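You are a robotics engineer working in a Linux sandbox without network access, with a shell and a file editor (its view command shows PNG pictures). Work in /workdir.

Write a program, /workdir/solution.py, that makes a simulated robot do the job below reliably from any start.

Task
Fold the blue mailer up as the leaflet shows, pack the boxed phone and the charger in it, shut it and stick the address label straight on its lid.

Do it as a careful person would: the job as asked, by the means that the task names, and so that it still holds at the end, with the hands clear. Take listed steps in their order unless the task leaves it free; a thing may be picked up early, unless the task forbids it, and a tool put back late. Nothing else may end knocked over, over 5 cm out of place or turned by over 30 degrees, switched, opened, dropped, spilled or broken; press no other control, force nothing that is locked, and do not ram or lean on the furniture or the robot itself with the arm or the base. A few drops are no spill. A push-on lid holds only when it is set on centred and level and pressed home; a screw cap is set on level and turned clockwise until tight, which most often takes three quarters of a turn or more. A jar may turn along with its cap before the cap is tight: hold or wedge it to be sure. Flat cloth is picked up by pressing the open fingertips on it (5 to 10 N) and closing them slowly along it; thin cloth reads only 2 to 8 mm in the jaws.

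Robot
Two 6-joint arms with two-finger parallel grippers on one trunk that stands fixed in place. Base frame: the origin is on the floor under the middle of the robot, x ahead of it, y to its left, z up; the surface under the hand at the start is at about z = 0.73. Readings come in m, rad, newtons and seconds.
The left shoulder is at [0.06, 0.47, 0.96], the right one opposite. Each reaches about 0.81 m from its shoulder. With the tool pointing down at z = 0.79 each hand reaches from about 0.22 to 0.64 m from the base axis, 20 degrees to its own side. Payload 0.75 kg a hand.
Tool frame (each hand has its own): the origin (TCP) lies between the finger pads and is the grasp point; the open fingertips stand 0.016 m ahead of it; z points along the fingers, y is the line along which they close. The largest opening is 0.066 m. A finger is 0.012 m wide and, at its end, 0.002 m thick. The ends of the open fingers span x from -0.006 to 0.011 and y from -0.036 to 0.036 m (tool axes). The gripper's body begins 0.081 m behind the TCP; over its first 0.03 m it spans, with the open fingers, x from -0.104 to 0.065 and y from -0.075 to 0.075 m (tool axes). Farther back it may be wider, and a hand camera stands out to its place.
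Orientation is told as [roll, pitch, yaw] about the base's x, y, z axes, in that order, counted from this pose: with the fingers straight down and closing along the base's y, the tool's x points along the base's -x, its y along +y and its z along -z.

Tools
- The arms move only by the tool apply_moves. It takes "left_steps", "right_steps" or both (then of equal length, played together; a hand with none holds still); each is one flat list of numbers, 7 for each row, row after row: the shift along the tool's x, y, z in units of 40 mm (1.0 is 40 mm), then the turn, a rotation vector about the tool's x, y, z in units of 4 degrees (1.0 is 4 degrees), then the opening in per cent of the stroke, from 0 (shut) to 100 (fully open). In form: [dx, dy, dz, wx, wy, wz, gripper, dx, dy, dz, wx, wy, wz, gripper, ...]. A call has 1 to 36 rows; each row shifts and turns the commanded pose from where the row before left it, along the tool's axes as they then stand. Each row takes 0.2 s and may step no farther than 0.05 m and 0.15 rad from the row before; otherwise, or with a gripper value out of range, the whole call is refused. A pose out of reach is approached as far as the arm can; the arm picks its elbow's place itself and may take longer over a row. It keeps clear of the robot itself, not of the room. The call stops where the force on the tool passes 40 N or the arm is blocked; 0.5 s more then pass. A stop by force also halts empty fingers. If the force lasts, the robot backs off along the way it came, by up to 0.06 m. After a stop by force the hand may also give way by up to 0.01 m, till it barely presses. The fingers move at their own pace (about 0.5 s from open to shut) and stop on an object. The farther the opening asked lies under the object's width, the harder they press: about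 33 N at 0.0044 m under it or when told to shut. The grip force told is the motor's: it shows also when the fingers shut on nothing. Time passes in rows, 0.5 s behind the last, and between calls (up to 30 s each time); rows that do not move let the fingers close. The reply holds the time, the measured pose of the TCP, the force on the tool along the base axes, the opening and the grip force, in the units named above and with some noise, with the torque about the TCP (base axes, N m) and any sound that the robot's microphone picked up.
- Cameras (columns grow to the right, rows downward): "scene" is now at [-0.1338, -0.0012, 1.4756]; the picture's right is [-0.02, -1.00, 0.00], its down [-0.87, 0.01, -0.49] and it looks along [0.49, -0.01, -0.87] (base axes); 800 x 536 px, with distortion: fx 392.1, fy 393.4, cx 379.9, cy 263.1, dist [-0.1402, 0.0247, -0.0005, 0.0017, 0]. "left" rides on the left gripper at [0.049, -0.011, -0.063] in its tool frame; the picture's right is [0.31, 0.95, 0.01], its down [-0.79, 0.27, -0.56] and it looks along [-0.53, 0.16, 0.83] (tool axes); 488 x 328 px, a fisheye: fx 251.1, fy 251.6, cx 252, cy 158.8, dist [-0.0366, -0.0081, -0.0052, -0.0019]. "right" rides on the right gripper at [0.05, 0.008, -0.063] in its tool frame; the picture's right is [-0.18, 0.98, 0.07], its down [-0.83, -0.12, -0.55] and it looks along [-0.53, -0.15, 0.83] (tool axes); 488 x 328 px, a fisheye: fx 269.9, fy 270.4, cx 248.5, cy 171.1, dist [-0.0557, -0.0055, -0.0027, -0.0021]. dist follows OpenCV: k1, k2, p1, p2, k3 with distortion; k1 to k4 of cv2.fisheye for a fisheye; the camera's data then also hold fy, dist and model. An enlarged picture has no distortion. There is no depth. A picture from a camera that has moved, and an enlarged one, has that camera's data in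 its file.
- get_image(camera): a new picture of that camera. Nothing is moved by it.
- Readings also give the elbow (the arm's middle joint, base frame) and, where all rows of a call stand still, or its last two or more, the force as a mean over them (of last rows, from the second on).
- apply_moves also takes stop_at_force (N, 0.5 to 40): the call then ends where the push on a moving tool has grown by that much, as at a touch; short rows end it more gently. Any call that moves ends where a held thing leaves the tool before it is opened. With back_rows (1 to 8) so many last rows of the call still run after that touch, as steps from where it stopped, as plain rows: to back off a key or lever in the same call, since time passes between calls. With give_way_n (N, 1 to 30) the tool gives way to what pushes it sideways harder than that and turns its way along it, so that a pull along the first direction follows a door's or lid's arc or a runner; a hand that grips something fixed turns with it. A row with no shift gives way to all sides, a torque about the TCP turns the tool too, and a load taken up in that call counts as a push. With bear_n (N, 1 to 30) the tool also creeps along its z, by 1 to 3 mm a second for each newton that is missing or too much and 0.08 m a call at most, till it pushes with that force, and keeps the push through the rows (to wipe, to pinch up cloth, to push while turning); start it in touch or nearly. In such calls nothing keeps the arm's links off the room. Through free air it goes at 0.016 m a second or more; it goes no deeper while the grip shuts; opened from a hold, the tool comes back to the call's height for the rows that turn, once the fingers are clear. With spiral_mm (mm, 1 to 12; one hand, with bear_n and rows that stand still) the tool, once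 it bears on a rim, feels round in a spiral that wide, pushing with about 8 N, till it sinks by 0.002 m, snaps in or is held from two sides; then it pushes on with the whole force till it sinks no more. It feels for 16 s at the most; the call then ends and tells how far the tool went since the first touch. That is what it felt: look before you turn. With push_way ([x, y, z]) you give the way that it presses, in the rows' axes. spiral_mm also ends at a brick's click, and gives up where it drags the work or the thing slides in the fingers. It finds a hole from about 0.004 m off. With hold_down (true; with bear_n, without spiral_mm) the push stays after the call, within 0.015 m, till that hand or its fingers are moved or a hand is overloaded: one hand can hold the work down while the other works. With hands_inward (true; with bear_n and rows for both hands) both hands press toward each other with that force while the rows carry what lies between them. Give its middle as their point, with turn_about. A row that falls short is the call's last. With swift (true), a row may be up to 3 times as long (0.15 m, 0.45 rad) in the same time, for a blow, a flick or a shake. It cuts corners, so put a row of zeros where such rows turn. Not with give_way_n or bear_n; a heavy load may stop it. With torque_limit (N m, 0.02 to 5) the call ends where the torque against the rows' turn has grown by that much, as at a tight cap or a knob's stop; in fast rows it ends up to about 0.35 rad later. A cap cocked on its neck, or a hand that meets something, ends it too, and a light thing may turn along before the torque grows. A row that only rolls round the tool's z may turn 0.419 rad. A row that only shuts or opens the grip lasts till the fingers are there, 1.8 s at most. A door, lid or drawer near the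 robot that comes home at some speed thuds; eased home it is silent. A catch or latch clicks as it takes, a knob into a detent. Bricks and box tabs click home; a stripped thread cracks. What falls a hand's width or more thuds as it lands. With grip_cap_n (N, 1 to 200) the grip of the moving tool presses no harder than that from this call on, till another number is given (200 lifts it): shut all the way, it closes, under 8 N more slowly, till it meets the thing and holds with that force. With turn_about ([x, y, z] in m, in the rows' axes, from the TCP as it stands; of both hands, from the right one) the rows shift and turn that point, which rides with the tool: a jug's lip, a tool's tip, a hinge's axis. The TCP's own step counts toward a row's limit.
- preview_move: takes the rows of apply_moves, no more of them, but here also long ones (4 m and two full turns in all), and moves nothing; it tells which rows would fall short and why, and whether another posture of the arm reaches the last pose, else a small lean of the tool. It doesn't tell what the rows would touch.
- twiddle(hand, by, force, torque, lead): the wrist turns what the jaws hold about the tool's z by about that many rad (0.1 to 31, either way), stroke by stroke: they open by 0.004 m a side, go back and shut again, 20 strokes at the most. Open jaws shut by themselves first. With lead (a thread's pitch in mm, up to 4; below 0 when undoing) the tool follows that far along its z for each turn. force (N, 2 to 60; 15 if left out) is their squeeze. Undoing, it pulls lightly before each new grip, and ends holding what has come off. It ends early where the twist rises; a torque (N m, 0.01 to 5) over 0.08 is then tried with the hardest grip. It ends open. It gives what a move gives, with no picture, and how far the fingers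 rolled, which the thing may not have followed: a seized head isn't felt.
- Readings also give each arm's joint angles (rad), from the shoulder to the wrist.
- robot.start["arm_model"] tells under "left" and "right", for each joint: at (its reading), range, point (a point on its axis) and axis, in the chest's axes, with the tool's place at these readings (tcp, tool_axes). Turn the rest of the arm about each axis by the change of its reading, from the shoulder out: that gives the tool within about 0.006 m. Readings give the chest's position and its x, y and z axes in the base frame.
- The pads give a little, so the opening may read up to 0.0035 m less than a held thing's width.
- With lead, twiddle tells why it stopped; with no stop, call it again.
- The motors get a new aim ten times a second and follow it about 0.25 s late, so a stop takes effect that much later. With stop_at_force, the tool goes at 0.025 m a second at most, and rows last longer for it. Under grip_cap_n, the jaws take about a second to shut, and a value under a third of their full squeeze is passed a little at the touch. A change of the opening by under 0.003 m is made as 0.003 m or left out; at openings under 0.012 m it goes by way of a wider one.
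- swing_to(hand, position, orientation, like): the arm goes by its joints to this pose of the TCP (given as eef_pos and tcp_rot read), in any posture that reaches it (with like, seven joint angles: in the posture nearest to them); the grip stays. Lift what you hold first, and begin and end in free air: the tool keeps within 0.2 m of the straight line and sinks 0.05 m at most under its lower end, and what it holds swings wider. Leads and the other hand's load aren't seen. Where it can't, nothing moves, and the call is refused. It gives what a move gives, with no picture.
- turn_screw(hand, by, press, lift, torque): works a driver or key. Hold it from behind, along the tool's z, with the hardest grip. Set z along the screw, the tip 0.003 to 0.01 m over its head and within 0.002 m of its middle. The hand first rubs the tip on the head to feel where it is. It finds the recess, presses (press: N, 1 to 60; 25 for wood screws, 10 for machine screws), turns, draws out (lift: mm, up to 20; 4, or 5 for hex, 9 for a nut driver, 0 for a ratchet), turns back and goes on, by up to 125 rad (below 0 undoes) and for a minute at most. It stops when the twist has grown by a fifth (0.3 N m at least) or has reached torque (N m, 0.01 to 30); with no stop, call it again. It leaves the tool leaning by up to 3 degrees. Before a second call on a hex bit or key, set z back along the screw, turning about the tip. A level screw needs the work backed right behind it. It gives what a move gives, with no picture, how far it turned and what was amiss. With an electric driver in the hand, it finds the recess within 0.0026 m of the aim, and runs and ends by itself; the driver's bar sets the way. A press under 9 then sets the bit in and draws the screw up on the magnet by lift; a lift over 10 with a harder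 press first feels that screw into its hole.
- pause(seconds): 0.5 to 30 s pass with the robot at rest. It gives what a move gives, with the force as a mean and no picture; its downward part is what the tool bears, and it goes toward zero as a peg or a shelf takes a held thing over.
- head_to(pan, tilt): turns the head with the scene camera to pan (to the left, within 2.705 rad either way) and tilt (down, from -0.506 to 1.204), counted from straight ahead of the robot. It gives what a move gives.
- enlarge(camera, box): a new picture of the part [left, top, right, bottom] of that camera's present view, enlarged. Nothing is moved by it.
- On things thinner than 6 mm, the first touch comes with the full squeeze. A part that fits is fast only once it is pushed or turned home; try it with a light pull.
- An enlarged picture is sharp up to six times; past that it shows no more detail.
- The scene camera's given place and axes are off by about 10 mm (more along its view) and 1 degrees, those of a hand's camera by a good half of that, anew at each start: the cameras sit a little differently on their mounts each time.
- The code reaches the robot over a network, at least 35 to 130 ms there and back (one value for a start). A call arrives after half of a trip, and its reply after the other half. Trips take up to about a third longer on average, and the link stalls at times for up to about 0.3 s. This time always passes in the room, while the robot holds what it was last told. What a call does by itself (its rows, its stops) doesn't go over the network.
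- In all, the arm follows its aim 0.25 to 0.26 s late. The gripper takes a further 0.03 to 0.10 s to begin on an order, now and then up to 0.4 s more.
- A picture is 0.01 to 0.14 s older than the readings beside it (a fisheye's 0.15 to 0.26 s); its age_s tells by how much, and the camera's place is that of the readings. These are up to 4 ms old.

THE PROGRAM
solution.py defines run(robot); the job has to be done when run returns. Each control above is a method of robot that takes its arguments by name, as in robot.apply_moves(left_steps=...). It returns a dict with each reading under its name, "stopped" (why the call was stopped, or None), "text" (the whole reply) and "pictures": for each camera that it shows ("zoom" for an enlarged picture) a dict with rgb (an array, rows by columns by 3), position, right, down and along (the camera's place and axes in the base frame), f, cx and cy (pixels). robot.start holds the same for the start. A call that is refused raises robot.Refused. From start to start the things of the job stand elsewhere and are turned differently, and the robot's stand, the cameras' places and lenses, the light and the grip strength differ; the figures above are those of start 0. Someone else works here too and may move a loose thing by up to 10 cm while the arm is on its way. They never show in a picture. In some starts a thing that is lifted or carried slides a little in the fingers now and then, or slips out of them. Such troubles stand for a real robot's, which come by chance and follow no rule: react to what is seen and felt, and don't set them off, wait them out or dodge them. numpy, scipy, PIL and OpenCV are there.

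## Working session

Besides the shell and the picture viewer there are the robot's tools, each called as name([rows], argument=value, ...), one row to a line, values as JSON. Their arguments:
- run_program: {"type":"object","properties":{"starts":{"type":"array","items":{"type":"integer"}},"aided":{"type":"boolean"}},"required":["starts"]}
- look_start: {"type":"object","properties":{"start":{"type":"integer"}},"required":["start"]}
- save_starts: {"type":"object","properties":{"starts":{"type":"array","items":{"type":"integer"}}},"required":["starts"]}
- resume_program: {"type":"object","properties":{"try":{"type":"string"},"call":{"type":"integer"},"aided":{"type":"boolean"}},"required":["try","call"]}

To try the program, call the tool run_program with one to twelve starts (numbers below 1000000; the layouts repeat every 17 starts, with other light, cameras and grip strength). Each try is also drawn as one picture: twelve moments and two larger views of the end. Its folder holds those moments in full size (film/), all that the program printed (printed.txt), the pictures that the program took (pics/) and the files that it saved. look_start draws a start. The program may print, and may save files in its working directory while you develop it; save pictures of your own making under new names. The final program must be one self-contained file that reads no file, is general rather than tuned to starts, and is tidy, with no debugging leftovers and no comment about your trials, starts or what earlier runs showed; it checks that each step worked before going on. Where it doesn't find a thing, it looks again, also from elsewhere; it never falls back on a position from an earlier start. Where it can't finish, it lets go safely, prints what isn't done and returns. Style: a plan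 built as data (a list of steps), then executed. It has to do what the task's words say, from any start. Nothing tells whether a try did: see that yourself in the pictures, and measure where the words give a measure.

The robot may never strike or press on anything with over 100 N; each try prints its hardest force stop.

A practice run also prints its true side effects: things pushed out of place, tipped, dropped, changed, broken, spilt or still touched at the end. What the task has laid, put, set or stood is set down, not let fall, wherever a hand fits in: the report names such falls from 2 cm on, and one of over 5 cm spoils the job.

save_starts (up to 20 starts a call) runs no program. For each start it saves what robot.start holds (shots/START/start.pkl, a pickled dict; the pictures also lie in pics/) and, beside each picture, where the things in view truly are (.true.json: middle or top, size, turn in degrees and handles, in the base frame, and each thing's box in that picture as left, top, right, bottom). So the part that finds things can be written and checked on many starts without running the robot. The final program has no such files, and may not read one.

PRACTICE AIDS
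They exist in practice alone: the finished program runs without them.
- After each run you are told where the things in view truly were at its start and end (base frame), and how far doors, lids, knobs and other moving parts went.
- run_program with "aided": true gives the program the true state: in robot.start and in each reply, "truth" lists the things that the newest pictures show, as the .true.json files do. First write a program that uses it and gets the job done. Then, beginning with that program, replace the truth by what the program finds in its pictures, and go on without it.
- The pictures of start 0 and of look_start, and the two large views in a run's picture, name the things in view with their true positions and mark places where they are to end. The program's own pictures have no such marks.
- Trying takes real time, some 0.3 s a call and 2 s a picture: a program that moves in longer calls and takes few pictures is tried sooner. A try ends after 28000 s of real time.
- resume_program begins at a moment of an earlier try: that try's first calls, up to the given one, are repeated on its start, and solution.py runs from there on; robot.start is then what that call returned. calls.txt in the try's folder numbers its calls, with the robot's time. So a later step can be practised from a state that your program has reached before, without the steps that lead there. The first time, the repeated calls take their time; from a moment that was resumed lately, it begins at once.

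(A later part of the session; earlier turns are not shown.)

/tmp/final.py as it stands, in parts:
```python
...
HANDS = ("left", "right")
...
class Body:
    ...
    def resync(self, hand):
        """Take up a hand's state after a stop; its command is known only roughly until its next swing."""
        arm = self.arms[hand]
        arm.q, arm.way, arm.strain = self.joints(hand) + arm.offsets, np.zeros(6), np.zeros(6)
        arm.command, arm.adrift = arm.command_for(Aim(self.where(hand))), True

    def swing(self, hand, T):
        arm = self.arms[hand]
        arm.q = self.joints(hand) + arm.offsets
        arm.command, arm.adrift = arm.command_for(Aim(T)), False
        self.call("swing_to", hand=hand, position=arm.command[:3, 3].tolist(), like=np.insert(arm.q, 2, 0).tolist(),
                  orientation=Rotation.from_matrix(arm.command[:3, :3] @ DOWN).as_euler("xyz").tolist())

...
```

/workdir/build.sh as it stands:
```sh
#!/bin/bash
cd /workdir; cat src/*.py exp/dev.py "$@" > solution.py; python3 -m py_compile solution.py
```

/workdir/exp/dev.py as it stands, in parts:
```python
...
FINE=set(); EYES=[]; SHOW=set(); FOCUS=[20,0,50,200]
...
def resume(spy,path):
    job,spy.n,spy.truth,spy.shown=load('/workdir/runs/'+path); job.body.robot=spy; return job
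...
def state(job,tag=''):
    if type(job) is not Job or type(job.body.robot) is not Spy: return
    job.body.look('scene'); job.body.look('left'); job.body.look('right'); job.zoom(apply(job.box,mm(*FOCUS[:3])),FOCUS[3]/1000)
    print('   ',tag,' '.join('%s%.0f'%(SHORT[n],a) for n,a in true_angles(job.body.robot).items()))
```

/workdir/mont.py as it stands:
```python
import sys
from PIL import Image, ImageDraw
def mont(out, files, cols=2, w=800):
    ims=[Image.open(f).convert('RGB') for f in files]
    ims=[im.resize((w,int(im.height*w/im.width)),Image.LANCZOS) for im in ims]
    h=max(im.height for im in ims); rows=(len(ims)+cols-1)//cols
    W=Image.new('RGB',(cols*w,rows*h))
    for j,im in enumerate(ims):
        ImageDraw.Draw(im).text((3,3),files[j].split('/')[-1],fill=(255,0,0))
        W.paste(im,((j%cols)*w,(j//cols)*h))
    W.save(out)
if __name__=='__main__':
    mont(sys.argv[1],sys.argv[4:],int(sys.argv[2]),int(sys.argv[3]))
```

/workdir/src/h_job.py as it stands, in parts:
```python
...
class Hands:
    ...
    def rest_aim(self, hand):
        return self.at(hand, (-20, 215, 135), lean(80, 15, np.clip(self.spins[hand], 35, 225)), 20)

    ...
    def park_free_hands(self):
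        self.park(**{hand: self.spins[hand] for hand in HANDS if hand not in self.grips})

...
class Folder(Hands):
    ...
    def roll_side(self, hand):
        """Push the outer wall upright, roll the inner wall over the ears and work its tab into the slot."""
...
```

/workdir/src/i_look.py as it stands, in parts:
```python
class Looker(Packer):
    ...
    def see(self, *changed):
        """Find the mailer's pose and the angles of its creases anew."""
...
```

```bash
cd /workdir && grep -n "^STEP\|^CAL" runs/096_start123/out.txt; awk '/^STEP 9 /,/^STEP 13 /' runs/096_start123/out.txt | grep -v "park |$" | cut -c1-190
```

```text
10:CAL call 31 [362.5 -37.5 728.2] 2.2509864991709003
35:STEP 0 lift the edge of a wing call 56 t 79
54:STEP 1 raise the back wall call 74 t 125
69:STEP 2 crease the front wall call 91 t 183
91:STEP 3 fold the front wall up call 114 t 258
110:STEP 4 fold the back wall up call 133 t 324
126:STEP 5 fold the left back ear in call 151 t 402
138:STEP 6 fold the right back ear in call 163 t 446
149:STEP 7 fold the left front ear in call 174 t 483
160:STEP 8 fold the right front ear in call 185 t 516
171:STEP 9 bend the lid back call 196 t 550
197:STEP 10 crease the right side wall call 224 t 629
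226:STEP 11 raise the right side wall call 256 t 724
233:STEP 12 roll and lock the right side wall call 262 t 744
249:STEP 13 crease the left side wall call 277 t 781
267:STEP 14 raise the left side wall call 295 t 826
274:STEP 15 roll and lock the left side wall call 301 t 846
291:STEP 16 pack the boxed phone call 317 t 881
311:STEP 17 pack the charger call 337 t 926
327:STEP 18 fold the tuck flap call 352 t 957
343:STEP 19 fold the right wing call 369 t 1014
350:STEP 20 fold the left wing call 376 t 1036
362:STEP 21 shut the lid call 389 t 1070
386:STEP 22 stick the address label on call 415 t 1133
415:STEP 23 press the lid home call 443 t 1208
STEP 9 bend the lid back call 196 t 550
#197 hold_front L[-52 54 21] e[0 2 -1] F[-2 3 3] g25.4 |
#198 hold_front L[-51 53 21] e[1 1 -1] F[2 -1 14] g1.9 | F89 B65
#199 carry L[-67 46 21] e[4 3 -1] F[8 -1 11] g1.9 | box(378 37 727 y12 t0)
#200 release L[-51 54 21] e[1 0 0] F[2 -3 -3] g23.9 | F83 box(376 37 727 y14 t0)
#201 release L[-51 77 87] e[1 1 -1] F[2 -5 -2] g23.9 |
#203 SEE t566 m0.001 box(383 41 y13.7) err(7 4 -0.0)  | 
#205 clamp_ears R[10 -90 11] e[0 -1 1] F[-4 -3 2] g38.2 |
#206 clamp_ears R[9 -92 4] e[-2 -3 0] F[-5 -3 18] g38.2 |
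#208 pinch_wing L[110 154 146] e[1 1 -1] F[1 -1 2] g42.8 |
#209 pinch_wing L[99 110 116] e[-1 2 -1] F[-3 4 2] g42.8 |
#210 pinch_wing L[99 109 116] e[0 0 -1] F[4 -5 0] g1.9 | lw5
#211 clamp_ears L[50 110 125] e[0 0 -1] F[4 -6 -4] g1.9 | B89 L4 lw-1
#212 clamp_ears R[11 -91 4] e[0 -1 0] F[-3 1 17] g8.6 | rfe93 rbe90
#213 clamp_ears R[11 -90 4] e[0 -1 0] F[0 0 17] g2.1 | rfe89 rbe87
#214 open_lid_wide R[11 -90 4] e[1 -1 0] F[2 3 26] g2.1 |
#215 open_lid_wide L[113 110 87] e[-1 1 -1] F[-5 1 2] g1.9 | L-70 lw16
#217 open_lid_wide L[91 111 113] e[1 1 -2] F[5 -2 -3] g1.9 | L-37 lw8
#218 release L[90 111 113] e[1 0 0] F[3 -1 -2] g39.9 | lw2
#219 release L[108 168 150] e[2 0 0] F[4 -2 -2] g39.9 |
#220 release R[12 -88 7] e[3 1 4] F[1 0 -2] g19.9 | B78 box(379 39 727 y12 t0)
#221 release R[-22 -92 67] e[0 -2 1] F[4 4 -2] g19.9 |
#224 SEE t628 m0.002 box(386 43 y12.2) err(7 4 0.2) B78/78 L-39/-37 rfe92/89 rbe89/87 | 
STEP 10 crease the right side wall call 224 t 629
#226 hold_front L[-51 55 21] e[1 2 -1] F[-2 4 0] g25.0 |
#227 hold_front L[-51 54 21] e[1 2 -1] F[1 -1 15] g1.9 | F90 B76 lfe92
#228 carry L[-48 65 19] e[-3 2 -3] F[-3 1 12] g2.1 | B73 box(363 33 727 y-7 t0)
#229 release L[-52 56 20] e[0 2 -1] F[0 1 -3] g23.9 | F83 box(363 33 727 y-9 t0)
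#230 release L[-50 78 87] e[2 2 0] F[4 -2 -2] g23.9 |
#232 SEE t652 m0.000 box(370 37 y-9.5) err(7 4 0.1) B73/73 | 
#234 clamp_ears L[10 93 9] e[0 3 -1] F[-4 3 2] g39.5 |
#235 clamp_ears L[9 93 3] e[-2 3 -1] F[-6 3 19] g39.7 |
#237 pinch_wing R[138 -150 129] e[0 -2 0] F[-5 -3 1] g42.8 |
#238 pinch_wing R[125 -109 95] e[2 -1 1] F[-4 -3 1] g42.8 |
#239 pinch_wing R[117 -109 106] e[1 -1 1] F[6 4 -2] g2.3 | rw25
#240 clamp_ears R[93 -111 117] e[2 -1 2] F[6 5 -3] g2.3 | B88 L-36 rw9
#241 clamp_ears L[9 92 3] e[-2 3 -1] F[-6 1 17] g7.6 | lfe90 lbe87
#242 clamp_ears L[9 91 3] e[-1 2 -1] F[-3 2 14] g2.1 | lfe88
#243 release R[91 -112 116] e[1 -1 3] F[2 2 -2] g20.4 |
#244 release R[108 -169 151] e[0 -2 1] F[4 2 -2] g20.4 |
#248 hold_down R[-23 -149 7] e[-3 -4 -2] F[-2 -2 2] g0.0 |
#249 bear R[-23 -149 3] e[-3 -4 -3] F[-2 -5 20] g0.0 |
#251 crease_side L[-3 -89 -8] e[-3 4 -8] F[-4 6 2] g2.1 | F81 lfe92 lbe92 ro31 box(361 19 776 y-9 t31)
#252 crease_side L[-3 -94 -2] e[-3 0 -2] F[3 -4 -3] g1.9 | lbe91 ro5 box(364 32 736 y-9 t5)
#253 let_go R[-19 -166 76] e[-1 -1 1] F[2 4 -3] g0.0 | ro10 box(366 34 736 y-10 t5)
#254 crease_side L[11 90 3] e[1 0 -1] F[-3 -1 15] g1.9 | box(366 34 727 y-10 t0)
#256 SEE t724 m0.000 box(374 38 y-9.7) err(7 4 0.0) B90/89 lbe96/91 ro10 | 
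STEP 11 raise the right side wall call 256 t 724
#257 raise_side R[-20 -224 14] e[0 -1 0] F[-2 -2 2] g63.6 |
#258 raise_side R[-20 -204 6] e[0 -1 -1] F[-3 -3 3] g63.6 |
#259 raise_side R[-21 -101 105] e[-1 -2 -2] F[-3 -5 0] g63.6 | rt7 ri6
#260 raise_side R[-20 -209 119] e[0 0 2] F[-1 0 -3] g63.6 | rt1 ri1
#262 SEE t744 m0.002 box(374 39 y-9.9) err(8 5 0.0) lbe96/91 ro41 | 
STEP 12 roll and lock the right side wall call 262 t 744
#263 roll_side R[-19 -183 34] e[1 -2 -2] F[-2 -3 2] g0.0 | ro41
#265 roll_side R[-11 -80 23] e[-2 2 2] F[-1 6 2] g15.5 | F83 rbe90 ro89 rt76 ri94
#266 roll_side R[-9 -87 11] e[-2 3 0] F[0 0 5] g24.6 | rt79 ri90
#267 roll_side R[-8 -89 12] e[-1 1 0] F[-1 -1 -4] g8.2 | rt69 ri111
#268 roll_side R[-9 -90 8] e[-1 0 -8] F[5 14 8] g8.2 | rt75 ri105
#269 roll_side R[-10 -90 6] e[-2 0 -10] F[5 15 7] g8.2 | rt78 ri102
   TEXT 270 heard: click
#270 roll_side R[-11 -91 4] e[-3 -1 -12] F[4 14 5] g8.2 | F86 rt80 ri100
#271 release R[-3 -86 21] e[2 4 4] F[0 2 -2] g24.1 | F88
#272 release R[-20 -90 87] e[0 0 2] F[-1 0 -4] g24.1 |
#273 roll_side R[-9 -89 66] e[1 -1 -1] F[1 1 2] g1.7 |
#274 bear R[-10 -89 62] e[0 -1 -2] F[1 -2 19] g1.3 | rt95 ri85
#275 roll_side R[-8 -89 82] e[2 0 2] F[0 -2 -4] g1.7 |
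#277 SEE t780 m0.002 box(373 39 y-10.4) err(8 5 -0.1) F88/88 lbe96/91 ro89 ri180 rw-1/9 | 
STEP 13 crease the left side wall call 277 t 781
```

```bash
cd /workdir && sed -n 225,290p runs/095_start123/calls.txt | tr '\n' ';' ; echo; for d in runs/090* runs/096*; do echo "== $d"; grep -A1 -B0 "roll_side" $d/out.txt | grep -v "^--" | awk '/roll_side.*g[6-9]\.|roll_side.*g1[0-3]\.|click/' | cut -c1-110; done | head -150
```

```text
225 633.7 s apply_moves;226 635.5 s apply_moves;227 637.9 s apply_moves;228 637.9 s enlarge;229 646.4 s apply_moves;230 649.9 s apply_moves;231 651.1 s apply_moves;232 658.5 s apply_moves;233 661.9 s apply_moves;234 663.6 s apply_moves;235 665.6 s apply_moves;236 667.9 s apply_moves;237 671.1 s apply_moves;238 672.6 s apply_moves;239 674.2 s apply_moves;240 676.0 s apply_moves;241 683.4 s apply_moves;242 688.7 s apply_moves;243 691.5 s apply_moves;244 692.7 s apply_moves;245 700.1 s apply_moves;246 700.8 s apply_moves;247 703.2 s apply_moves;248 706.0 s apply_moves;249 707.7 s apply_moves;250 709.5 s apply_moves;251 709.5 s enlarge;252 714.4 s apply_moves;253 716.2 s apply_moves;254 722.0 s apply_moves;255 728.0 s apply_moves;256 730.2 s apply_moves;257 730.3 s enlarge;258 735.3 s apply_moves;259 742.8 s apply_moves;260 744.3 s apply_moves;261 745.9 s apply_moves;262 747.5 s apply_moves;263 750.0 s apply_moves;264 752.6 s apply_moves;265 755.1 s apply_moves;266 757.1 s apply_moves;267 758.9 s apply_moves;268 762.0 s apply_moves;269 763.1 s apply_moves;270 763.9 s apply_moves;271 765.6 s apply_moves;272 767.8 s apply_moves;273 767.9 s enlarge;274 772.8 s apply_moves;275 776.4 s apply_moves;276 778.0 s apply_moves;277 779.5 s apply_moves;278 782.1 s apply_moves;279 784.7 s apply_moves;280 787.2 s apply_moves;281 789.2 s apply_moves;282 791.0 s apply_moves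;283 794.0 s apply_moves;284 795.2 s apply_moves;285 797.0 s apply_moves;286 799.6 s apply_moves;287 799.7 s enlarge;288 804.7 s apply_moves;289 809.5 s apply_moves;290 811.0 s apply_moves;
== runs/090_start105
#258 roll_side R[-9 -90 14] e[-2 0 2] F[-1 -1 -2] g8.1 | rt70 ri111
   TEXT 259 heard: click
#259 roll_side R[-9 -91 12] e[-1 -1 -4] F[3 9 15] g8.3 | rt80 ri100
#260 roll_side R[-8 -91 10] e[-1 -1 -6] F[5 11 14] g8.3 | F87 rt83 ri98
#297 roll_side L[-6 89 16] e[1 -1 4] F[-3 2 -2] g8.1 | lt70 li111 box(359 -19 737 y0 t0)
   TEXT 298 heard: click
#298 roll_side L[-6 89 14] e[2 -1 -2] F[6 -9 14] g8.3 | lt81 li100 rt93 ri88
#299 roll_side L[-6 89 13] e[2 -1 -3] F[7 -11 12] g8.3 | F89 lt84 li97
== runs/090_start107
#295 roll_side R[-6 -88 17] e[1 2 5] F[-2 -4 2] g8.3 | rt70 ri111 box(358 88 732 y-8 t0)
   TEXT 296 heard: click
#296 roll_side R[-6 -89 16] e[2 1 0] F[4 7 17] g8.3 | F87 rt84 ri96
#297 roll_side R[-5 -89 14] e[2 1 -2] F[4 10 16] g8.3 | rt89 ri92
#333 roll_side L[-1 88 16] e[6 -2 4] F[-1 0 2] g8.3 | lt70 li111 box(322 -14 732 y-9 t0)
   TEXT 334 heard: click
#334 roll_side L[-3 88 15] e[4 -2 -1] F[7 -9 15] g8.3 | lt84 li97
#335 roll_side L[-4 88 13] e[3 -2 -3] F[5 -9 13] g8.3 | B89 lt93 li88
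== runs/090_start109
#261 roll_side R[-5 -90 17] e[2 0 5] F[0 5 2] g9.3 | rt71 ri110 box(369 65 729 y-7 t0)
   TEXT 262 heard: click
#262 roll_side R[-4 -91 14] e[3 -1 -2] F[2 7 17] g8.4 | F87 rt82 ri99
#263 roll_side R[-5 -92 12] e[3 -2 -4] F[3 8 14] g8.4 | rt84 ri97
#301 roll_side L[-7 89 18] e[0 -1 6] F[0 -2 2] g9.3 | lt71 li110 box(366 -22 729 y-1 t0)
   TEXT 302 heard: click
#302 roll_side L[-7 89 15] e[0 -1 -1] F[6 -7 15] g8.4 | lt85 li96
#303 roll_side L[-7 90 14] e[1 0 -2] F[7 -9 12] g8.4 | lt88 li92
== runs/090_start114
#260 roll_side R[-7 -89 15] e[0 1 3] F[-1 -3 0] g8.0 | rt69 ri111 box(365 65 736 y-8 t0)
   TEXT 261 heard: click
#261 roll_side R[-6 -89 13] e[1 1 -3] F[5 11 13] g8.3 | F86 rt81 ri100
#262 roll_side R[-7 -89 11] e[1 1 -5] F[4 10 15] g8.3 | rt84 ri97
#299 roll_side L[-6 89 16] e[1 -1 4] F[-2 1 0] g8.0 | lt69 li111 box(362 -20 736 y0 t0)
   TEXT 300 heard: click
#300 roll_side L[-6 89 14] e[1 -1 -2] F[7 -11 13] g8.3 | lt81 li100
#301 roll_side L[-7 89 13] e[0 -1 -3] F[5 -9 13] g8.3 | B89 lt84 li97
== runs/090_start115
#267 roll_side R[-6 -88 17] e[1 2 5] F[-1 -2 2] g8.3 | rt70 ri110 box(377 42 721 y-10 t0)
   TEXT 268 heard: click
#268 roll_side R[-6 -88 15] e[1 2 -1] F[3 9 15] g8.3 | rt84 ri97
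#269 roll_side R[-7 -88 14] e[1 2 -2] F[5 12 13] g8.3 | rt89 ri92
#304 roll_side L[-2 88 17] e[5 -2 5] F[1 0 0] g8.3 | lt69 li111 box(379 -21 721 y0 t0)
   TEXT 305 heard: click
#305 roll_side L[-4 88 16] e[4 -2 0] F[7 -10 12] g8.3 | lt83 li98
#306 roll_side L[-5 89 14] e[3 -1 -2] F[8 -11 12] g8.3 | lt87 li93
== runs/090_start116
#258 roll_side R[-8 -92 8] e[-1 -2 -4] F[2 6 -4] g8.1 | lbe90 ri111 box(372 32 737 y-11 t1)
   TEXT 259 heard: click
#259 roll_side R[-12 -92 4] e[-4 -2 -12] F[2 9 12] g8.1 | F86 rt80 ri101 box(370 32 735 y-12 t0)
#260 roll_side R[-12 -91 4] e[-4 -1 -12] F[3 12 10] g8.1 | rt81 ri99
#297 roll_side L[-6 88 15] e[0 -2 3] F[0 0 -2] g8.3 | lt69 li111 rt93 ri87 box(370 -23 736 y-2 t0)
   TEXT 298 heard: click
#298 roll_side L[-8 88 13] e[0 -2 -3] F[6 -10 13] g8.3 | lt81 li100
#299 roll_side L[-8 88 11] e[-1 -2 -5] F[8 -14 10] g8.3 | lt83 li97
== runs/090_start117
#274 roll_side R[-7 -89 15] e[0 1 3] F[-2 -3 0] g8.2 | rt70 ri111 box(386 34 730 y-12 t0)
   TEXT 275 heard: click
#275 roll_side R[-7 -89 13] e[0 1 -3] F[2 7 17] g8.3 | rt81 ri100
#276 roll_side R[-7 -89 11] e[1 1 -5] F[4 12 12] g8.3 | F88 rt84 ri97
#312 roll_side L[-3 88 14] e[4 -2 2] F[0 0 -4] g8.2 | lt70 li111 rt83 ri97 box(380 -25 731 y0 t0)
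   TEXT 313 heard: click
#313 roll_side L[-4 88 11] e[3 -2 -5] F[7 -10 12] g8.3 | lt81 li100
#314 roll_side L[-5 88 9] e[2 -2 -7] F[6 -10 11] g8.3 | lt83 li97
== runs/090_start118
#291 roll_side R[-7 -90 11] e[0 0 -1] F[0 0 0] g8.3 | rt69 ri111
   TEXT 292 heard: click
#292 roll_side R[-7 -90 9] e[0 0 -7] F[4 8 15] g8.3 | F87 rt81 ri100
#293 roll_side R[-8 -90 7] e[0 0 -9] F[5 10 11] g8.3 | rt83 ri98
#330 roll_side L[-5 88 16] e[2 -2 4] F[0 1 -2] g8.3 | lt70 li111 rt93 ri87 box(365 -18 733 y-2 t0)
   TEXT 331 heard: click
#331 roll_side L[-5 88 14] e[2 -2 -2] F[9 -12 12] g8.4 | lt81 li100
#332 roll_side L[-6 88 12] e[1 -2 -4] F[8 -10 12] g8.4 | B89 lt84 li97
== runs/090_start119
#269 roll_side R[-9 -89 14] e[-2 1 2] F[-1 -2 -2] g8.4 | rt70 ri110
   TEXT 270 heard: click
#270 roll_side R[-9 -89 12] e[-1 1 -4] F[3 9 14] g8.4 | rt81 ri100
#271 roll_side R[-9 -89 10] e[-2 1 -6] F[4 12 12] g8.4 | F88 rt83 ri98
#306 roll_side L[-4 88 14] e[3 -2 2] F[-2 1 0] g8.4 | lt70 li110 box(371 -24 732 y-1 t0)
   TEXT 307 heard: click
#307 roll_side L[-4 88 12] e[3 -2 -4] F[6 -8 13] g8.4 | lt81 li100 rt94 ri87
#308 roll_side L[-5 88 11] e[3 -2 -5] F[7 -9 11] g8.4 | lt83 li97
== runs/090_start120
#297 roll_side R[-6 -90 13] e[0 0 1] F[-2 -6 -1] g8.2 | rt69 ri111
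   TEXT 298 heard: click
#298 roll_side R[-7 -90 8] e[0 0 -8] F[5 13 10] g8.2 | F86 rt80 ri100
#299 roll_side R[-8 -90 6] e[-1 0 -10] F[5 15 9] g8.2 | rt83 ri98
#335 roll_side L[-8 89 15] e[-1 -1 3] F[1 -2 -4] g8.2 | lt70 li111 box(358 -19 735 y-1 t0)
   TEXT 336 heard: click
#336 roll_side L[-9 89 13] e[-1 -1 -3] F[5 -9 15] g8.2 | lt81 li100
#337 roll_side L[-9 89 12] e[-1 -1 -4] F[7 -11 13] g8.2 | lt83 li97
== runs/090_start121
#258 roll_side R[-8 -89 16] e[-1 1 4] F[-3 -3 1] g8.1 | rt70 ri110
   TEXT 259 heard: click
#259 roll_side R[-8 -89 14] e[-1 1 -2] F[4 9 14] g8.4 | F87 rt81 ri100
#260 roll_side R[-8 -89 12] e[-1 1 -4] F[4 11 13] g8.4 | rt83 ri97
#297 roll_side L[-5 88 16] e[2 -2 4] F[-1 1 0] g8.1 | lt70 li111 rt92 box(372 -18 733 y0 t0)
   TEXT 298 heard: click
#298 roll_side L[-5 89 15] e[3 -1 -1] F[7 -8 14] g8.4 | lt81 li100
#299 roll_side L[-5 88 13] e[2 -2 -3] F[8 -11 11] g8.4 | lt83 li97
== runs/090_start122
#258 roll_side R[-9 -90 13] e[-2 0 1] F[0 -2 -2] g8.3 | rt70 ri110
   TEXT 259 heard: click
#259 roll_side R[-9 -90 10] e[-1 0 -6] F[6 12 12] g8.3 | rt81 ri100
#260 roll_side R[-9 -90 8] e[-1 0 -8] F[6 14 10] g8.3 | F88 rt83 ri98
#295 roll_side L[-5 88 14] e[2 -2 2] F[0 1 -1] g8.3 | lt70 li110 box(366 -18 737 y-1 t0)
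   TEXT 296 heard: click
#296 roll_side L[-5 88 13] e[3 -2 -3] F[5 -8 14] g8.3 | lt81 li100
#297 roll_side L[-5 88 11] e[2 -2 -5] F[5 -8 13] g8.3 | lt83 li98
== runs/096_start123
#267 roll_side R[-8 -89 12] e[-1 1 0] F[-1 -1 -4] g8.2 | rt69 ri111
#268 roll_side R[-9 -90 8] e[-1 0 -8] F[5 14 8] g8.2 | rt75 ri105
#269 roll_side R[-10 -90 6] e[-2 0 -10] F[5 15 7] g8.2 | rt78 ri102
   TEXT 270 heard: click
#270 roll_side R[-11 -91 4] e[-3 -1 -12] F[4 14 5] g8.2 | F86 rt80 ri100
#306 roll_side L[-6 88 15] e[1 -2 3] F[-3 3 -1] g8.2 | lt69 li111 box(370 -27 727 y-1 t0)
   TEXT 307 heard: click
#307 roll_side L[-7 89 13] e[1 -1 -3] F[5 -7 15] g8.4 | lt81 li100 rt94 ri87
#308 roll_side L[-7 89 11] e[1 -1 -5] F[6 -9 12] g8.4 | lt83 li98
```

```bash
cd /workdir && cat src/i_look.py | sed -n 60,130p && cat > exp/r.py <<'EOF'
def main(robot):
    job=resume(robot,'096_start123/ck_12.pkl'); robot.n=257
    job.body.reply=robot.start
    for h in HANDS: job.body.resync(h)
    job.body.arms['left'].adrift=False
    job.body.swing('right',job.rest_aim('right').T)
    job.see('right outer'); job.see('right outer')
    state(job,'before')
    global SHOW
    FOCUS[:]=[0,-80,40,110]
    SHOW={'roll_side'}
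    job.roll_side('right')
    job.park_free_hands()
    job.see('right outer','right inner')
EOF
./build.sh exp/truth.py exp/r.py
```

```text
        card = cv2.dilate(Shape(self.seen, blank[2, 3], self.wide).silhouette(), disc(3))
        self.other_blue = cv2.dilate(np.uint8(blue_mask(self.wide.rgb, 0.15) & (card == 0)), disc(2))

    def tracker(self):
        pixels = self.wide.project(apply(self.box, card_points(self.angles)))
        view = self.zoom(self.wide.on_plane((pixels.min(0) + pixels.max(0)) / 2, self.box[2, 3])[0], 0.27)
        grid = np.stack(np.meshgrid(*(np.arange(0.5, size, 2) for size in view.size)), -1)
        other_blue = sample(self.other_blue, self.wide.project(apply(view.T, view.rays(grid))).reshape(grid.shape))
        other_blue = (cv2.resize(other_blue, tuple(view.size)) > 0) | cover(view, [self.things[PHONE].points()])
        contents = apply(self.box, cuboid((-35, 35), (-70, 70), (10, 62)))
        return Tracker(view, self.box[2, 3], view.hidden | cover(view, [PLATFORM_EDGE, contents]), other_blue)

    def known_angles(self, changed):
        """The tuck flap stays flat till it is folded, and a locked side wall keeps the walls and its ears square."""
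        known = {"flap": 0} if self.angles["flap"] == 0 else {}
        for hand in HANDS:
            if self.angles[hand + " inner"] == 180 and hand + " inner" not in changed:
                known.update(dict.fromkeys(("front", "back", hand + " front ear", hand + " back ear"), 90))
        return known

    def see(self, *changed):
        """Find the mailer's pose and the angles of its creases anew."""
        known = self.known_angles(changed)
        self.angles.update(known)
        for attempt in range(3):
            if attempt == 2:
                for hand in set(HANDS) - self.grips.keys():
                    self.go(hand, self.aside(hand))
            tracker, expected = self.tracker(), mailer_state(self.box, self.angles)
            state = tracker.fit(self.seen, expected, changed, known)
            self.box = flat_pose(*state[:2] / 1000, self.box[2, 3], np.radians(state[2]))
            if np.hypot(*(state - expected)[:2]) < 25 and tracker.misfit(state) < 0.035 + 0.02 * attempt:
                self.angles.update(zip(CREASES, state[3:]), **known)
                self.angles.update({hand + " inner": 180 for hand in HANDS if self.angles[hand + " outer"] > 82})
                self.seen = mailer_state(self.box, self.angles)
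                return
        raise Trouble("the mailer doesn't look as it should")

    def recognise_near(self, view, name, thing, least=0.6):
        foot = flat_pose(*thing.T[:2, 3], self.box[2, 3], yaw_of(thing.T))
        return recognise(view, name, foot, (0.012, 0.012), 10, least)

    def locate(self, name):
        """Look for a thing beside the mailer: from the head, and failing that from the hand."""
        hand, table = "right" if name == LABEL else "left", pose(p=self.box[2, 3] * EZ)
        area = table @ pose(p=(0.44, 0.27 * SIDE[hand], 0))
        self.go(hand, self.aside(hand))
        thing = recognise(self.zoom(area[:3, 3], 0.33), name, area, (0.25, 0.3), 90, 0.4)
        thing = thing and self.recognise_near(self.zoom(thing.T[:3, 3], 0.12), name, thing)
        for (x, tilt), y in product(((350, 0), (550, 22)), range(130, 531, 80)):
            if not thing:
                axes = lean(180, tilt, 90)
                self.go(hand, self.at(hand, (x, y, 0) - 190 * axes[:, 2], axes, 66, frame=table), rest=2)
                area = table @ pose(p=mm(x, (y - 30) * SIDE[hand], 0))
                thing = recognise(self.body.look(hand), name, area, (0.11, 0.08), 90)
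        if not thing:
            raise Trouble(f"the {name} isn't in sight")
        self.things[name] = thing

    def find_clutter(self):
        """Points on the table's left part where other things show, and in the gaps between them."""
        view = self.zoom(np.array([0.44, 0.3, self.box[2, 3]]), 0.33)
        xs, ys = np.arange(0.25, 0.66, 0.002), np.arange(0.25, 0.56, 0.002)
        grid = np.stack(np.meshgrid(xs, ys, self.box[2, 3]), -1)[:, :, 0]
        pixels = view.project(grid)
        shades = np.log(sample(cv2.GaussianBlur(view.rgb, (0, 0), 1), pixels) + 10)
        edges = cv2.morphologyEx(shades, cv2.MORPH_GRADIENT, disc(1)).max(2) > 0.11
        known = view.hidden | cover(view, [PLATFORM_EDGE, self.things[PHONE].points(), self.things[CHARGER].points(),
                                           apply(self.box, 1.05 * card_points(self.angles))])
        edges = edges & view.inside(pixels) & (sample(np.uint8(known), pixels) == 0)
        parts = ndimage.label(cv2.dilate(np.uint8(edges), disc(4)))[0] * edges
```

resume_program(try="095_start123", call=257, aided=true)

```text
start 123: the program ran to its end; ended at 769 s after 31 calls; force stops 0; side effects: post box is still touched; post box left back ear is still touched; picture: runs/097_start123/film.png
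truly, at the start (base frame, m): blue mailer middle [0.355, -0.042, 0.727], turned -88.0 degrees; boxed phone middle [0.532, 0.398, 0.734], turned 56.0 degrees; blue mailer inside top [0.359, -0.042, 0.728], turned -88.0 degrees; charger middle [0.443, 0.217, 0.734], turned -104.0 degrees; address label middle [0.49, -0.326, 0.801], turned -93.0 degrees; blue mailer right outer wall middle [0.36, -0.165, 0.727], turned to -0.0 degrees (shut 90.0, open 0.0); blue mailer right front ear middle [0.28, -0.158, 0.727], turned to -0.0 degrees (shut 90.0, open 0.0); blue mailer right wall top middle [0.361, -0.198, 0.727], turned to -0.0 degrees (shut 90.0, open 0.0); blue mailer front wall middle [0.275, -0.045, 0.727], turned to 0.0 degrees (shut 90.0, open 0.0); blue mailer right inner wall middle [0.363, -0.23, 0.727], turned to -0.0 degrees (shut 90.0, open 0.0); blue mailer right back ear middle [0.439, -0.151, 0.727], turned to 0.0 degrees (shut 90.0, open 0.0); blue mailer back wall middle [0.436, -0.039, 0.727], turned to -0.0 degrees (shut 90.0, open 0.0); blue mailer left inner wall middle [0.348, 0.146, 0.727], turned to -0.0 degrees (shut 90.0, open 0.0); blue mailer left wall top middle [0.349, 0.114, 0.727], turned to -0.0 degrees (shut 90.0, open 0.0); blue mailer right lid wing middle [0.52, -0.139, 0.727], turned to 0.0 degrees (shut 90.0, open 0.0); blue mailer left front ear middle [0.271, 0.067, 0.727], turned to -0.0 degrees (shut 90.0, open 0.0)
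truly, at the end (base frame, m): blue mailer middle [0.364, 0.035, 0.727], turned -100.0 degrees; boxed phone middle [0.532, 0.398, 0.734], turned 56.0 degrees; blue mailer inside top [0.368, 0.035, 0.728], turned -100.0 degrees; charger middle [0.541, 0.249, 0.734], turned -103.0 degrees; address label middle [0.49, -0.326, 0.801], turned -93.0 degrees; blue mailer left front ear middle [0.349, 0.129, 0.757], turned to 91.3 degrees (shut 90.0, open 0.0); blue mailer left back ear middle [0.407, 0.119, 0.754], turned to 90.4 degrees (shut 90.0, open 0.0); blue mailer left outer wall middle [0.385, 0.157, 0.727], turned to 0.8 degrees (shut 90.0, open 0.0); blue mailer left wall top middle [0.391, 0.189, 0.728], turned to 0.2 degrees (shut 90.0, open 0.0); blue mailer left inner wall middle [0.396, 0.221, 0.728], turned to -0.0 degrees (shut 90.0, open 0.0); blue mailer front wall middle [0.311, 0.045, 0.756], turned to 85.0 degrees (shut 90.0, open 0.0); blue mailer back wall middle [0.414, 0.027, 0.757], turned to 91.9 degrees (shut 90.0, open 0.0); blue mailer left lid wing middle [0.459, 0.124, 0.827], turned to 2.2 degrees (shut 90.0, open 0.0); blue mailer lid middle [0.442, 0.022, 0.827], turned to -37.6 degrees (shut 90.0, open 0.0); blue mailer right wall top middle [0.348, -0.06, 0.788], turned to 44.6 degrees (shut 90.0, open 0.0); blue mailer right lid wing middle [0.422, -0.079, 0.828], turned to 7.9 degrees (shut 90.0, open 0.0)
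truly, parts that move: blue mailer right outer wall turns from 90 (shut) to 0 (open) degrees: -0 at the start, -0 to 90.5 on the way, 84.8 at the end; blue mailer right front ear turns from 90 (shut) to 0 (open) degrees: -0 at the start, -20.7 to 167.6 on the way, 89.9 at the end; blue mailer right wall top turns from 90 (shut) to 0 (open) degrees: -0 at the start, -0 to 64.9 on the way, 44.6 at the end; blue mailer front wall turns from 90 (shut) to 0 (open) degrees: 0 at the start, 0 to 143.7 on the way, 85 at the end; blue mailer right inner wall turns from 90 (shut) to 0 (open) degrees: -0 at the start, -0 to 118.6 on the way, 74.4 at the end; blue mailer right back ear turns from 90 (shut) to 0 (open) degrees: 0 at the start, -1.3 to 165.5 on the way, 89.9 at the end; blue mailer back wall turns from 90 (shut) to 0 (open) degrees: -0 at the start, -0 to 138.2 on the way, 91.9 at the end; blue mailer left inner wall turns from 90 (shut) to 0 (open) degrees: -0 at the start, -0 to -0 on the way, -0 at the end
```

```bash
cd /workdir && cat runs/097_start123/out.txt | cut -c1-200; ls runs/097_start123/pics | grep png; python3 mont.py /tmp/m.png 3 520 $(ls runs/097_start123/pics/*zoom.png | sed -n 4,9p)
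```

```text
#259 SEE t731 m0.001 box(373 40 y-9.6) err(8 5 -0.3) F85/85 B94/93 lbe96/91 ro40 |  F85 B93 box(365 36 727 y-9 t0) ch(541 249 734 y-103 t0)
#260 SEE t731 m0.001 box(373 40 y-9.5) err(8 4 -0.3) lbe96/91 ro40 | 
    before F85 B93 L-35 lfe92 lbe91 lo0 lt0 li-0 lw2 rt1 ri1
#266 roll_side R[-19 -183 34] e[1 -1 -1] F[-1 -3 2] g0.0 | rfe88 ro40
#269 roll_side R[-10 -83 20] e[-1 -1 -1] F[0 9 -1] g14.3 | rfe91 rbe91 ro90 rt65 ri113
#271 roll_side R[-10 -93 5] e[-3 -3 -6] F[-3 -4 2] g24.6 | rt62
#273 roll_side R[-9 -91 9] e[-2 -1 -3] F[-1 -2 -3] g8.4 | lfe90 ri118 box(366 34 729 y-9 t1)
#275 roll_side R[-13 -91 4] e[-5 -1 -12] F[5 14 6] g8.4 | box(364 35 727 y-10 t0)
#277 roll_side R[-13 -91 4] e[-5 -1 -12] F[4 13 7] g8.4 | lfe91
#279 roll_side R[-13 -91 4] e[-5 -1 -12] F[4 14 5] g8.4 |
#280 release R[-5 -85 22] e[0 5 5] F[0 2 -2] g24.4 | rt54 ri108
#281 release R[-20 -90 87] e[0 0 3] F[1 -1 -3] g24.4 | L-38 ro87 rt48 ri92
#283 roll_side R[-9 -89 66] e[1 0 -1] F[1 2 2] g2.3 | ri81
#284 bear R[-9 -89 65] e[1 0 1] F[-1 -2 19] g1.9 | ro85 rt59 ri69
#286 roll_side R[-8 -88 82] e[2 0 2] F[-1 -1 -2] g2.3 | rt47 ri74
#287 park | rt45
#288 SEE t769 m0.000 box(372 40 y-10.0) err(8 5 -0.2) L-41/-38 lbe96/90 ro83 ri151 rw-1/8 | 
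304_zoom.png
306_zoom.png
307_zoom.png
308_scene.png
309_left.png
310_right.png
311_zoom.png
313_zoom.png
316_zoom.png
318_zoom.png
320_zoom.png
322_zoom.png
324_zoom.png
326_zoom.png
330_zoom.png
333_zoom.png
335_zoom.png
```

View /tmp/m.png

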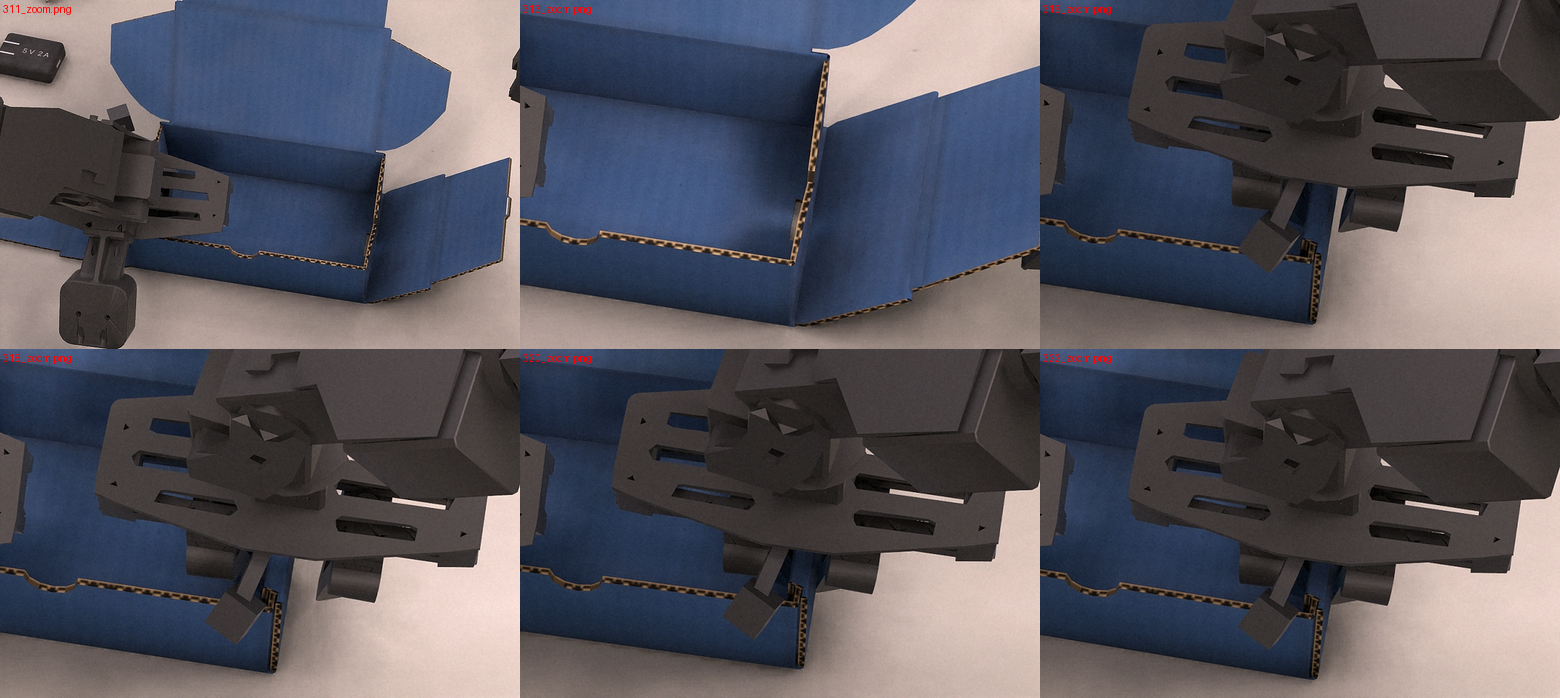

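```bash
cd /workdir && cat > exp/r.py <<'EOF'
def main(robot):
    job=resume(robot,'096_start123/ck_12.pkl'); robot.n=257
    job.body.reply=robot.start
    for h in HANDS: job.body.resync(h)
    job.body.arms['left'].adrift=False
    job.body.swing('right',job.rest_aim('right').T)
    job.see('right outer')
    FOCUS[:]=[0,-80,40,110]
    FINE.add('roll_side'); EYES.extend(['left','right'])
    job.roll_side('right')
    job.park_free_hands()
    job.see('right outer','right inner')
EOF
./build.sh exp/truth.py exp/r.py; sed -n 262,268p runs/096_start123/calls.txt
```

```text
262 744.1 s enlarge
263 749.2 s apply_moves
264 756.6 s apply_moves
265 758.2 s apply_moves
266 759.8 s apply_moves
267 761.4 s apply_moves
268 764.0 s apply_moves
```

resume_program(try="095_start123", call=257, aided=true)

```text
start 123: the program ran to its end; ended at 793 s after 163 calls; force stops 0; side effects: post box is still touched; post box left back ear is still touched; picture: runs/098_start123/film.png
truly, at the start (base frame, m): blue mailer middle [0.355, -0.042, 0.727], turned -88.0 degrees; boxed phone middle [0.532, 0.398, 0.734], turned 56.0 degrees; blue mailer inside top [0.359, -0.042, 0.728], turned -88.0 degrees; charger middle [0.443, 0.217, 0.734], turned -104.0 degrees; address label middle [0.49, -0.326, 0.801], turned -93.0 degrees; blue mailer right outer wall middle [0.36, -0.165, 0.727], turned to -0.0 degrees (shut 90.0, open 0.0); blue mailer right front ear middle [0.28, -0.158, 0.727], turned to -0.0 degrees (shut 90.0, open 0.0); blue mailer right wall top middle [0.361, -0.198, 0.727], turned to -0.0 degrees (shut 90.0, open 0.0); blue mailer front wall middle [0.275, -0.045, 0.727], turned to 0.0 degrees (shut 90.0, open 0.0); blue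 mailer right inner wall middle [0.363, -0.23, 0.727], turned to -0.0 degrees (shut 90.0, open 0.0); blue mailer right back ear middle [0.439, -0.151, 0.727], turned to 0.0 degrees (shut 90.0, open 0.0); blue mailer back wall middle [0.436, -0.039, 0.727], turned to -0.0 degrees (shut 90.0, open 0.0); blue mailer left inner wall middle [0.348, 0.146, 0.727], turned to -0.0 degrees (shut 90.0, open 0.0); blue mailer left wall top middle [0.349, 0.114, 0.727], turned to -0.0 degrees (shut 90.0, open 0.0); blue mailer right lid wing middle [0.52, -0.139, 0.727], turned to 0.0 degrees (shut 90.0, open 0.0); blue mailer left front ear middle [0.271, 0.067, 0.727], turned to -0.0 degrees (shut 90.0, open 0.0)
truly, at the end (base frame, m): blue mailer middle [0.365, 0.036, 0.727], turned -100.0 degrees; boxed phone middle [0.532, 0.398, 0.734], turned 56.0 degrees; blue mailer inside top [0.369, 0.035, 0.728], turned -100.0 degrees; charger middle [0.541, 0.249, 0.734], turned -103.0 degrees; address label middle [0.49, -0.326, 0.801], turned -93.0 degrees; blue mailer left front ear middle [0.349, 0.13, 0.757], turned to 91.3 degrees (shut 90.0, open 0.0); blue mailer left back ear middle [0.407, 0.12, 0.754], turned to 90.5 degrees (shut 90.0, open 0.0); blue mailer left outer wall middle [0.385, 0.157, 0.727], turned to 0.8 degrees (shut 90.0, open 0.0); blue mailer left wall top middle [0.391, 0.19, 0.728], turned to 0.2 degrees (shut 90.0, open 0.0); blue mailer left inner wall middle [0.396, 0.221, 0.728], turned to -0.0 degrees (shut 90.0, open 0.0); blue mailer front wall middle [0.311, 0.045, 0.756], turned to 85.0 degrees (shut 90.0, open 0.0); blue mailer back wall middle [0.414, 0.028, 0.757], turned to 91.9 degrees (shut 90.0, open 0.0); blue mailer left lid wing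 middle [0.459, 0.125, 0.827], turned to 2.2 degrees (shut 90.0, open 0.0); blue mailer lid middle [0.442, 0.023, 0.826], turned to -37.7 degrees (shut 90.0, open 0.0); blue mailer right wall top middle [0.348, -0.059, 0.788], turned to 47.2 degrees (shut 90.0, open 0.0); blue mailer right lid wing middle [0.423, -0.079, 0.828], turned to 7.9 degrees (shut 90.0, open 0.0)
truly, parts that move: blue mailer right outer wall turns from 90 (shut) to 0 (open) degrees: -0 at the start, -0 to 90.5 on the way, 85.2 at the end; blue mailer right front ear turns from 90 (shut) to 0 (open) degrees: -0 at the start, -0 to 91.4 on the way, 89.8 at the end; blue mailer right wall top turns from 90 (shut) to 0 (open) degrees: -0 at the start, -0 to 66.6 on the way, 47.2 at the end; blue mailer front wall turns from 90 (shut) to 0 (open) degrees: 0 at the start, 0 to 85.2 on the way, 85 at the end; blue mailer right inner wall turns from 90 (shut) to 0 (open) degrees: -0 at the start, -0 to 117.9 on the way, 73.8 at the end; blue mailer right back ear turns from 90 (shut) to 0 (open) degrees: 0 at the start, 0 to 92.8 on the way, 89.8 at the end; blue mailer back wall turns from 90 (shut) to 0 (open) degrees: -0 at the start, -0 to 92.7 on the way, 91.9 at the end; blue mailer left inner wall turns from 90 (shut) to 0 (open) degrees: -0 at the start, -0 to -0 on the way, -0 at the end
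```

```bash
cd /workdir && cat runs/098_start123/out.txt | cut -c1-200; ls runs/098_start123/pics | grep png | tr '\n' ' '
```

```text
#259 SEE t731 m0.001 box(373 40 y-9.6) err(8 5 -0.3) F85/85 B94/93 lbe96/91 ro40 |  F85 B93 box(365 36 727 y-9 t0) ch(541 249 734 y-103 t0)
#263 _trace R[-17 -232 85] e[0 -1 -2] F[1 2 1] g0.0 |
#267 _trace R[-20 -183 32] e[0 -1 -2] F[-2 -1 2] g0.0 | rfe88 ro40
#271 _trace R[-20 -168 34] e[0 0 -1] F[-2 -4 3] g0.0 | rbe89 ro42
#275 _trace R[-19 -151 56] e[1 3 3] F[0 -1 -4] g0.0 | ro54
#279 _trace R[-20 -137 69] e[0 1 3] F[0 -1 -2] g0.0 | ro64
#283 _trace R[-21 -120 75] e[-1 1 1] F[-2 -4 1] g0.0 | ro74 rt4 ri3
#287 _trace R[-20 -102 78] e[0 0 0] F[-3 -6 1] g0.0 | ro83
#291 _trace R[-20 -84 82] e[-2 2 -2] F[-3 -9 3] g29.4 | rfe91 ro91 rt22 ri10
#295 _trace R[-19 -79 81] e[-2 0 -2] F[-2 -8 3] g34.0 | rt32
#299 _trace R[-19 -73 79] e[-2 1 -2] F[-3 -8 2] g37.8 | rt43
#303 _trace R[-19 -69 75] e[-3 1 -2] F[-3 -6 4] g37.8 | rt55
#307 _trace R[-18 -66 69] e[-3 0 -2] F[-3 -7 4] g37.8 | rt66
#311 _trace R[-16 -64 65] e[-2 0 0] F[-3 -9 6] g37.8 | L-37 rbe93 ri25
#315 _trace R[-16 -63 60] e[-3 -1 1] F[-4 -6 9] g34.9 | ri39
#319 _trace R[-14 -61 49] e[-2 -1 -2] F[-2 -4 5] g35.1 | ri59
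#323 _trace R[-13 -61 39] e[-1 -1 -4] F[-2 -4 3] g35.1 | ri71
#327 _trace R[-13 -63 31] e[-2 -2 -3] F[-2 -5 3] g35.1 | ri81
#331 _trace R[-12 -67 22] e[-2 -2 -5] F[0 4 4] g30.4 | ri91
#335 _trace R[-11 -75 17] e[-2 -2 -5] F[2 9 -3] g22.7 | ri102
#339 _trace R[-11 -83 17] e[-3 -1 -4] F[1 9 -2] g14.9 | rbe91 ri111
#343 _trace R[-9 -89 21] e[-1 1 1] F[3 7 -2] g24.1 | rt64 ri105
#347 _trace R[-10 -93 5] e[-3 -3 -6] F[-2 -3 4] g24.1 | ri112
#351 _trace R[-9 -91 8] e[-2 -1 -4] F[-1 -1 -4] g8.4 | lfe90 ri117 box(366 34 729 y-9 t1)
#355 _trace R[-12 -92 6] e[-5 -2 -10] F[-6 -14 15] g13.2 | box(365 36 727 y-10 t0)
#359 _trace R[-13 -92 5] e[-5 -2 -11] F[-5 -10 14] g13.4 | lfe91
#363 _trace R[-13 -92 5] e[-5 -2 -11] F[-4 -9 12] g13.4 |
#367 _trace R[-12 -90 4] e[-5 0 -12] F[2 12 8] g8.4 | rt63
#371 _trace R[-13 -92 6] e[-6 -2 -10] F[-4 -10 13] g12.4 |
#375 _trace R[-13 -92 5] e[-6 -2 -11] F[-4 -9 13] g12.4 |
#379 _trace R[-13 -92 5] e[-6 -2 -11] F[-5 -9 12] g12.4 |
#383 _trace R[-13 -90 4] e[-5 0 -12] F[5 16 6] g8.4 |
#387 _trace R[-14 -92 6] e[-6 -2 -10] F[-4 -11 13] g12.6 |
#391 _trace R[-14 -92 6] e[-6 -2 -10] F[-4 -9 13] g12.6 |
#395 _trace R[-14 -92 6] e[-6 -2 -10] F[-4 -8 12] g12.6 |
#399 _trace R[-13 -90 4] e[-5 0 -12] F[3 15 6] g8.4 |
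#400 release R[-5 -86 20] e[0 4 4] F[0 0 -3] g24.4 | rt56 ri108
#401 release R[-19 -89 88] e[1 1 3] F[0 -1 -2] g24.4 | ro87 rt51 ri91
#405 _trace R[-10 -89 82] e[0 0 2] F[2 5 -2] g9.7 | rt49 ri86
#409 _trace R[-10 -89 67] e[0 -1 0] F[0 2 2] g2.5 | ri84
#410 bear R[-9 -90 65] e[1 -1 1] F[-1 -2 20] g2.5 | ro85 rt61 ri69
#414 _trace R[-8 -88 66] e[2 0 2] F[0 -1 -2] g2.5 | rt53 ri74
#418 _trace R[-8 -89 82] e[2 0 2] F[0 -2 -2] g2.5 | rt50
#419 park | rt47
#420 SEE t793 m0.000 box(372 41 y-10.0) err(8 5 -0.2) L-41/-38 lbe96/90 rfe80 ro83 ri170 rw-1/8 | 
305_zoom.png 307_zoom.png 309_zoom.png 310_left.png 311_right.png 313_zoom.png 314_left.png 315_right.png 317_zoom.png 318_left.png 319_right.png 321_zoom.png 322_left.png 323_right.png 325_zoom.png 326_left.png 327_right.png 329_zoom.png 330_left.png 331_right.png 333_zoom.png 334_left.png 335_right.png 337_zoom.png 338_left.png 339_right.png 341_zoom.png 342_left.png 343_right.png 345_zoom.png 346_left.png 347_right.png 349_zoom.png 350_left.png 351_right.png 353_zoom.png 354_left.png 355_right.png 357_zoom.png 358_left.png 359_right.png 361_zoom.png 362_left.png 363_right.png 365_zoom.png 366_left.png 367_right.png 369_zoom.png 370_left.png 371_right.png 373_zoom.png 374_left.png 375_right.png 377_zoom.png 378_left.png 379_right.png 381_zoom.png 382_left.png 383_right.png 385_zoom.png 386_left.png 387_right.png 389_zoom.png 390_left.png 391_right.png 393_zoom.png 394_left.png 395_right.png 397_zoom.png 398_left.png 399_right.png 401_zoom.png 402_left.png 403_right.png 405_zoom.png 406_left.png 407_right.png 409_zoom.png 410_left.png 411_right.png 414_zoom.png 415_left.png 416_right.png 418_zoom.png 419_left.png 420_right.png 422_zoom.png 423_left.png 424_right.png 426_zoom.png 427_left.png 428_right.png 430_zoom.png 431_left.png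 432_right.png 434_zoom.png 435_left.png 436_right.png 438_zoom.png 439_left.png 440_right.png 442_zoom.png 443_left.png 444_right.png 446_zoom.png 447_left.png 448_right.png 452_zoom.png 453_left.png 454_right.png 456_zoom.png 457_left.png 458_right.png 461_zoom.png 462_left.png 463_right.png 465_zoom.png 466_left.png 467_right.png 469_zoom.png 
```

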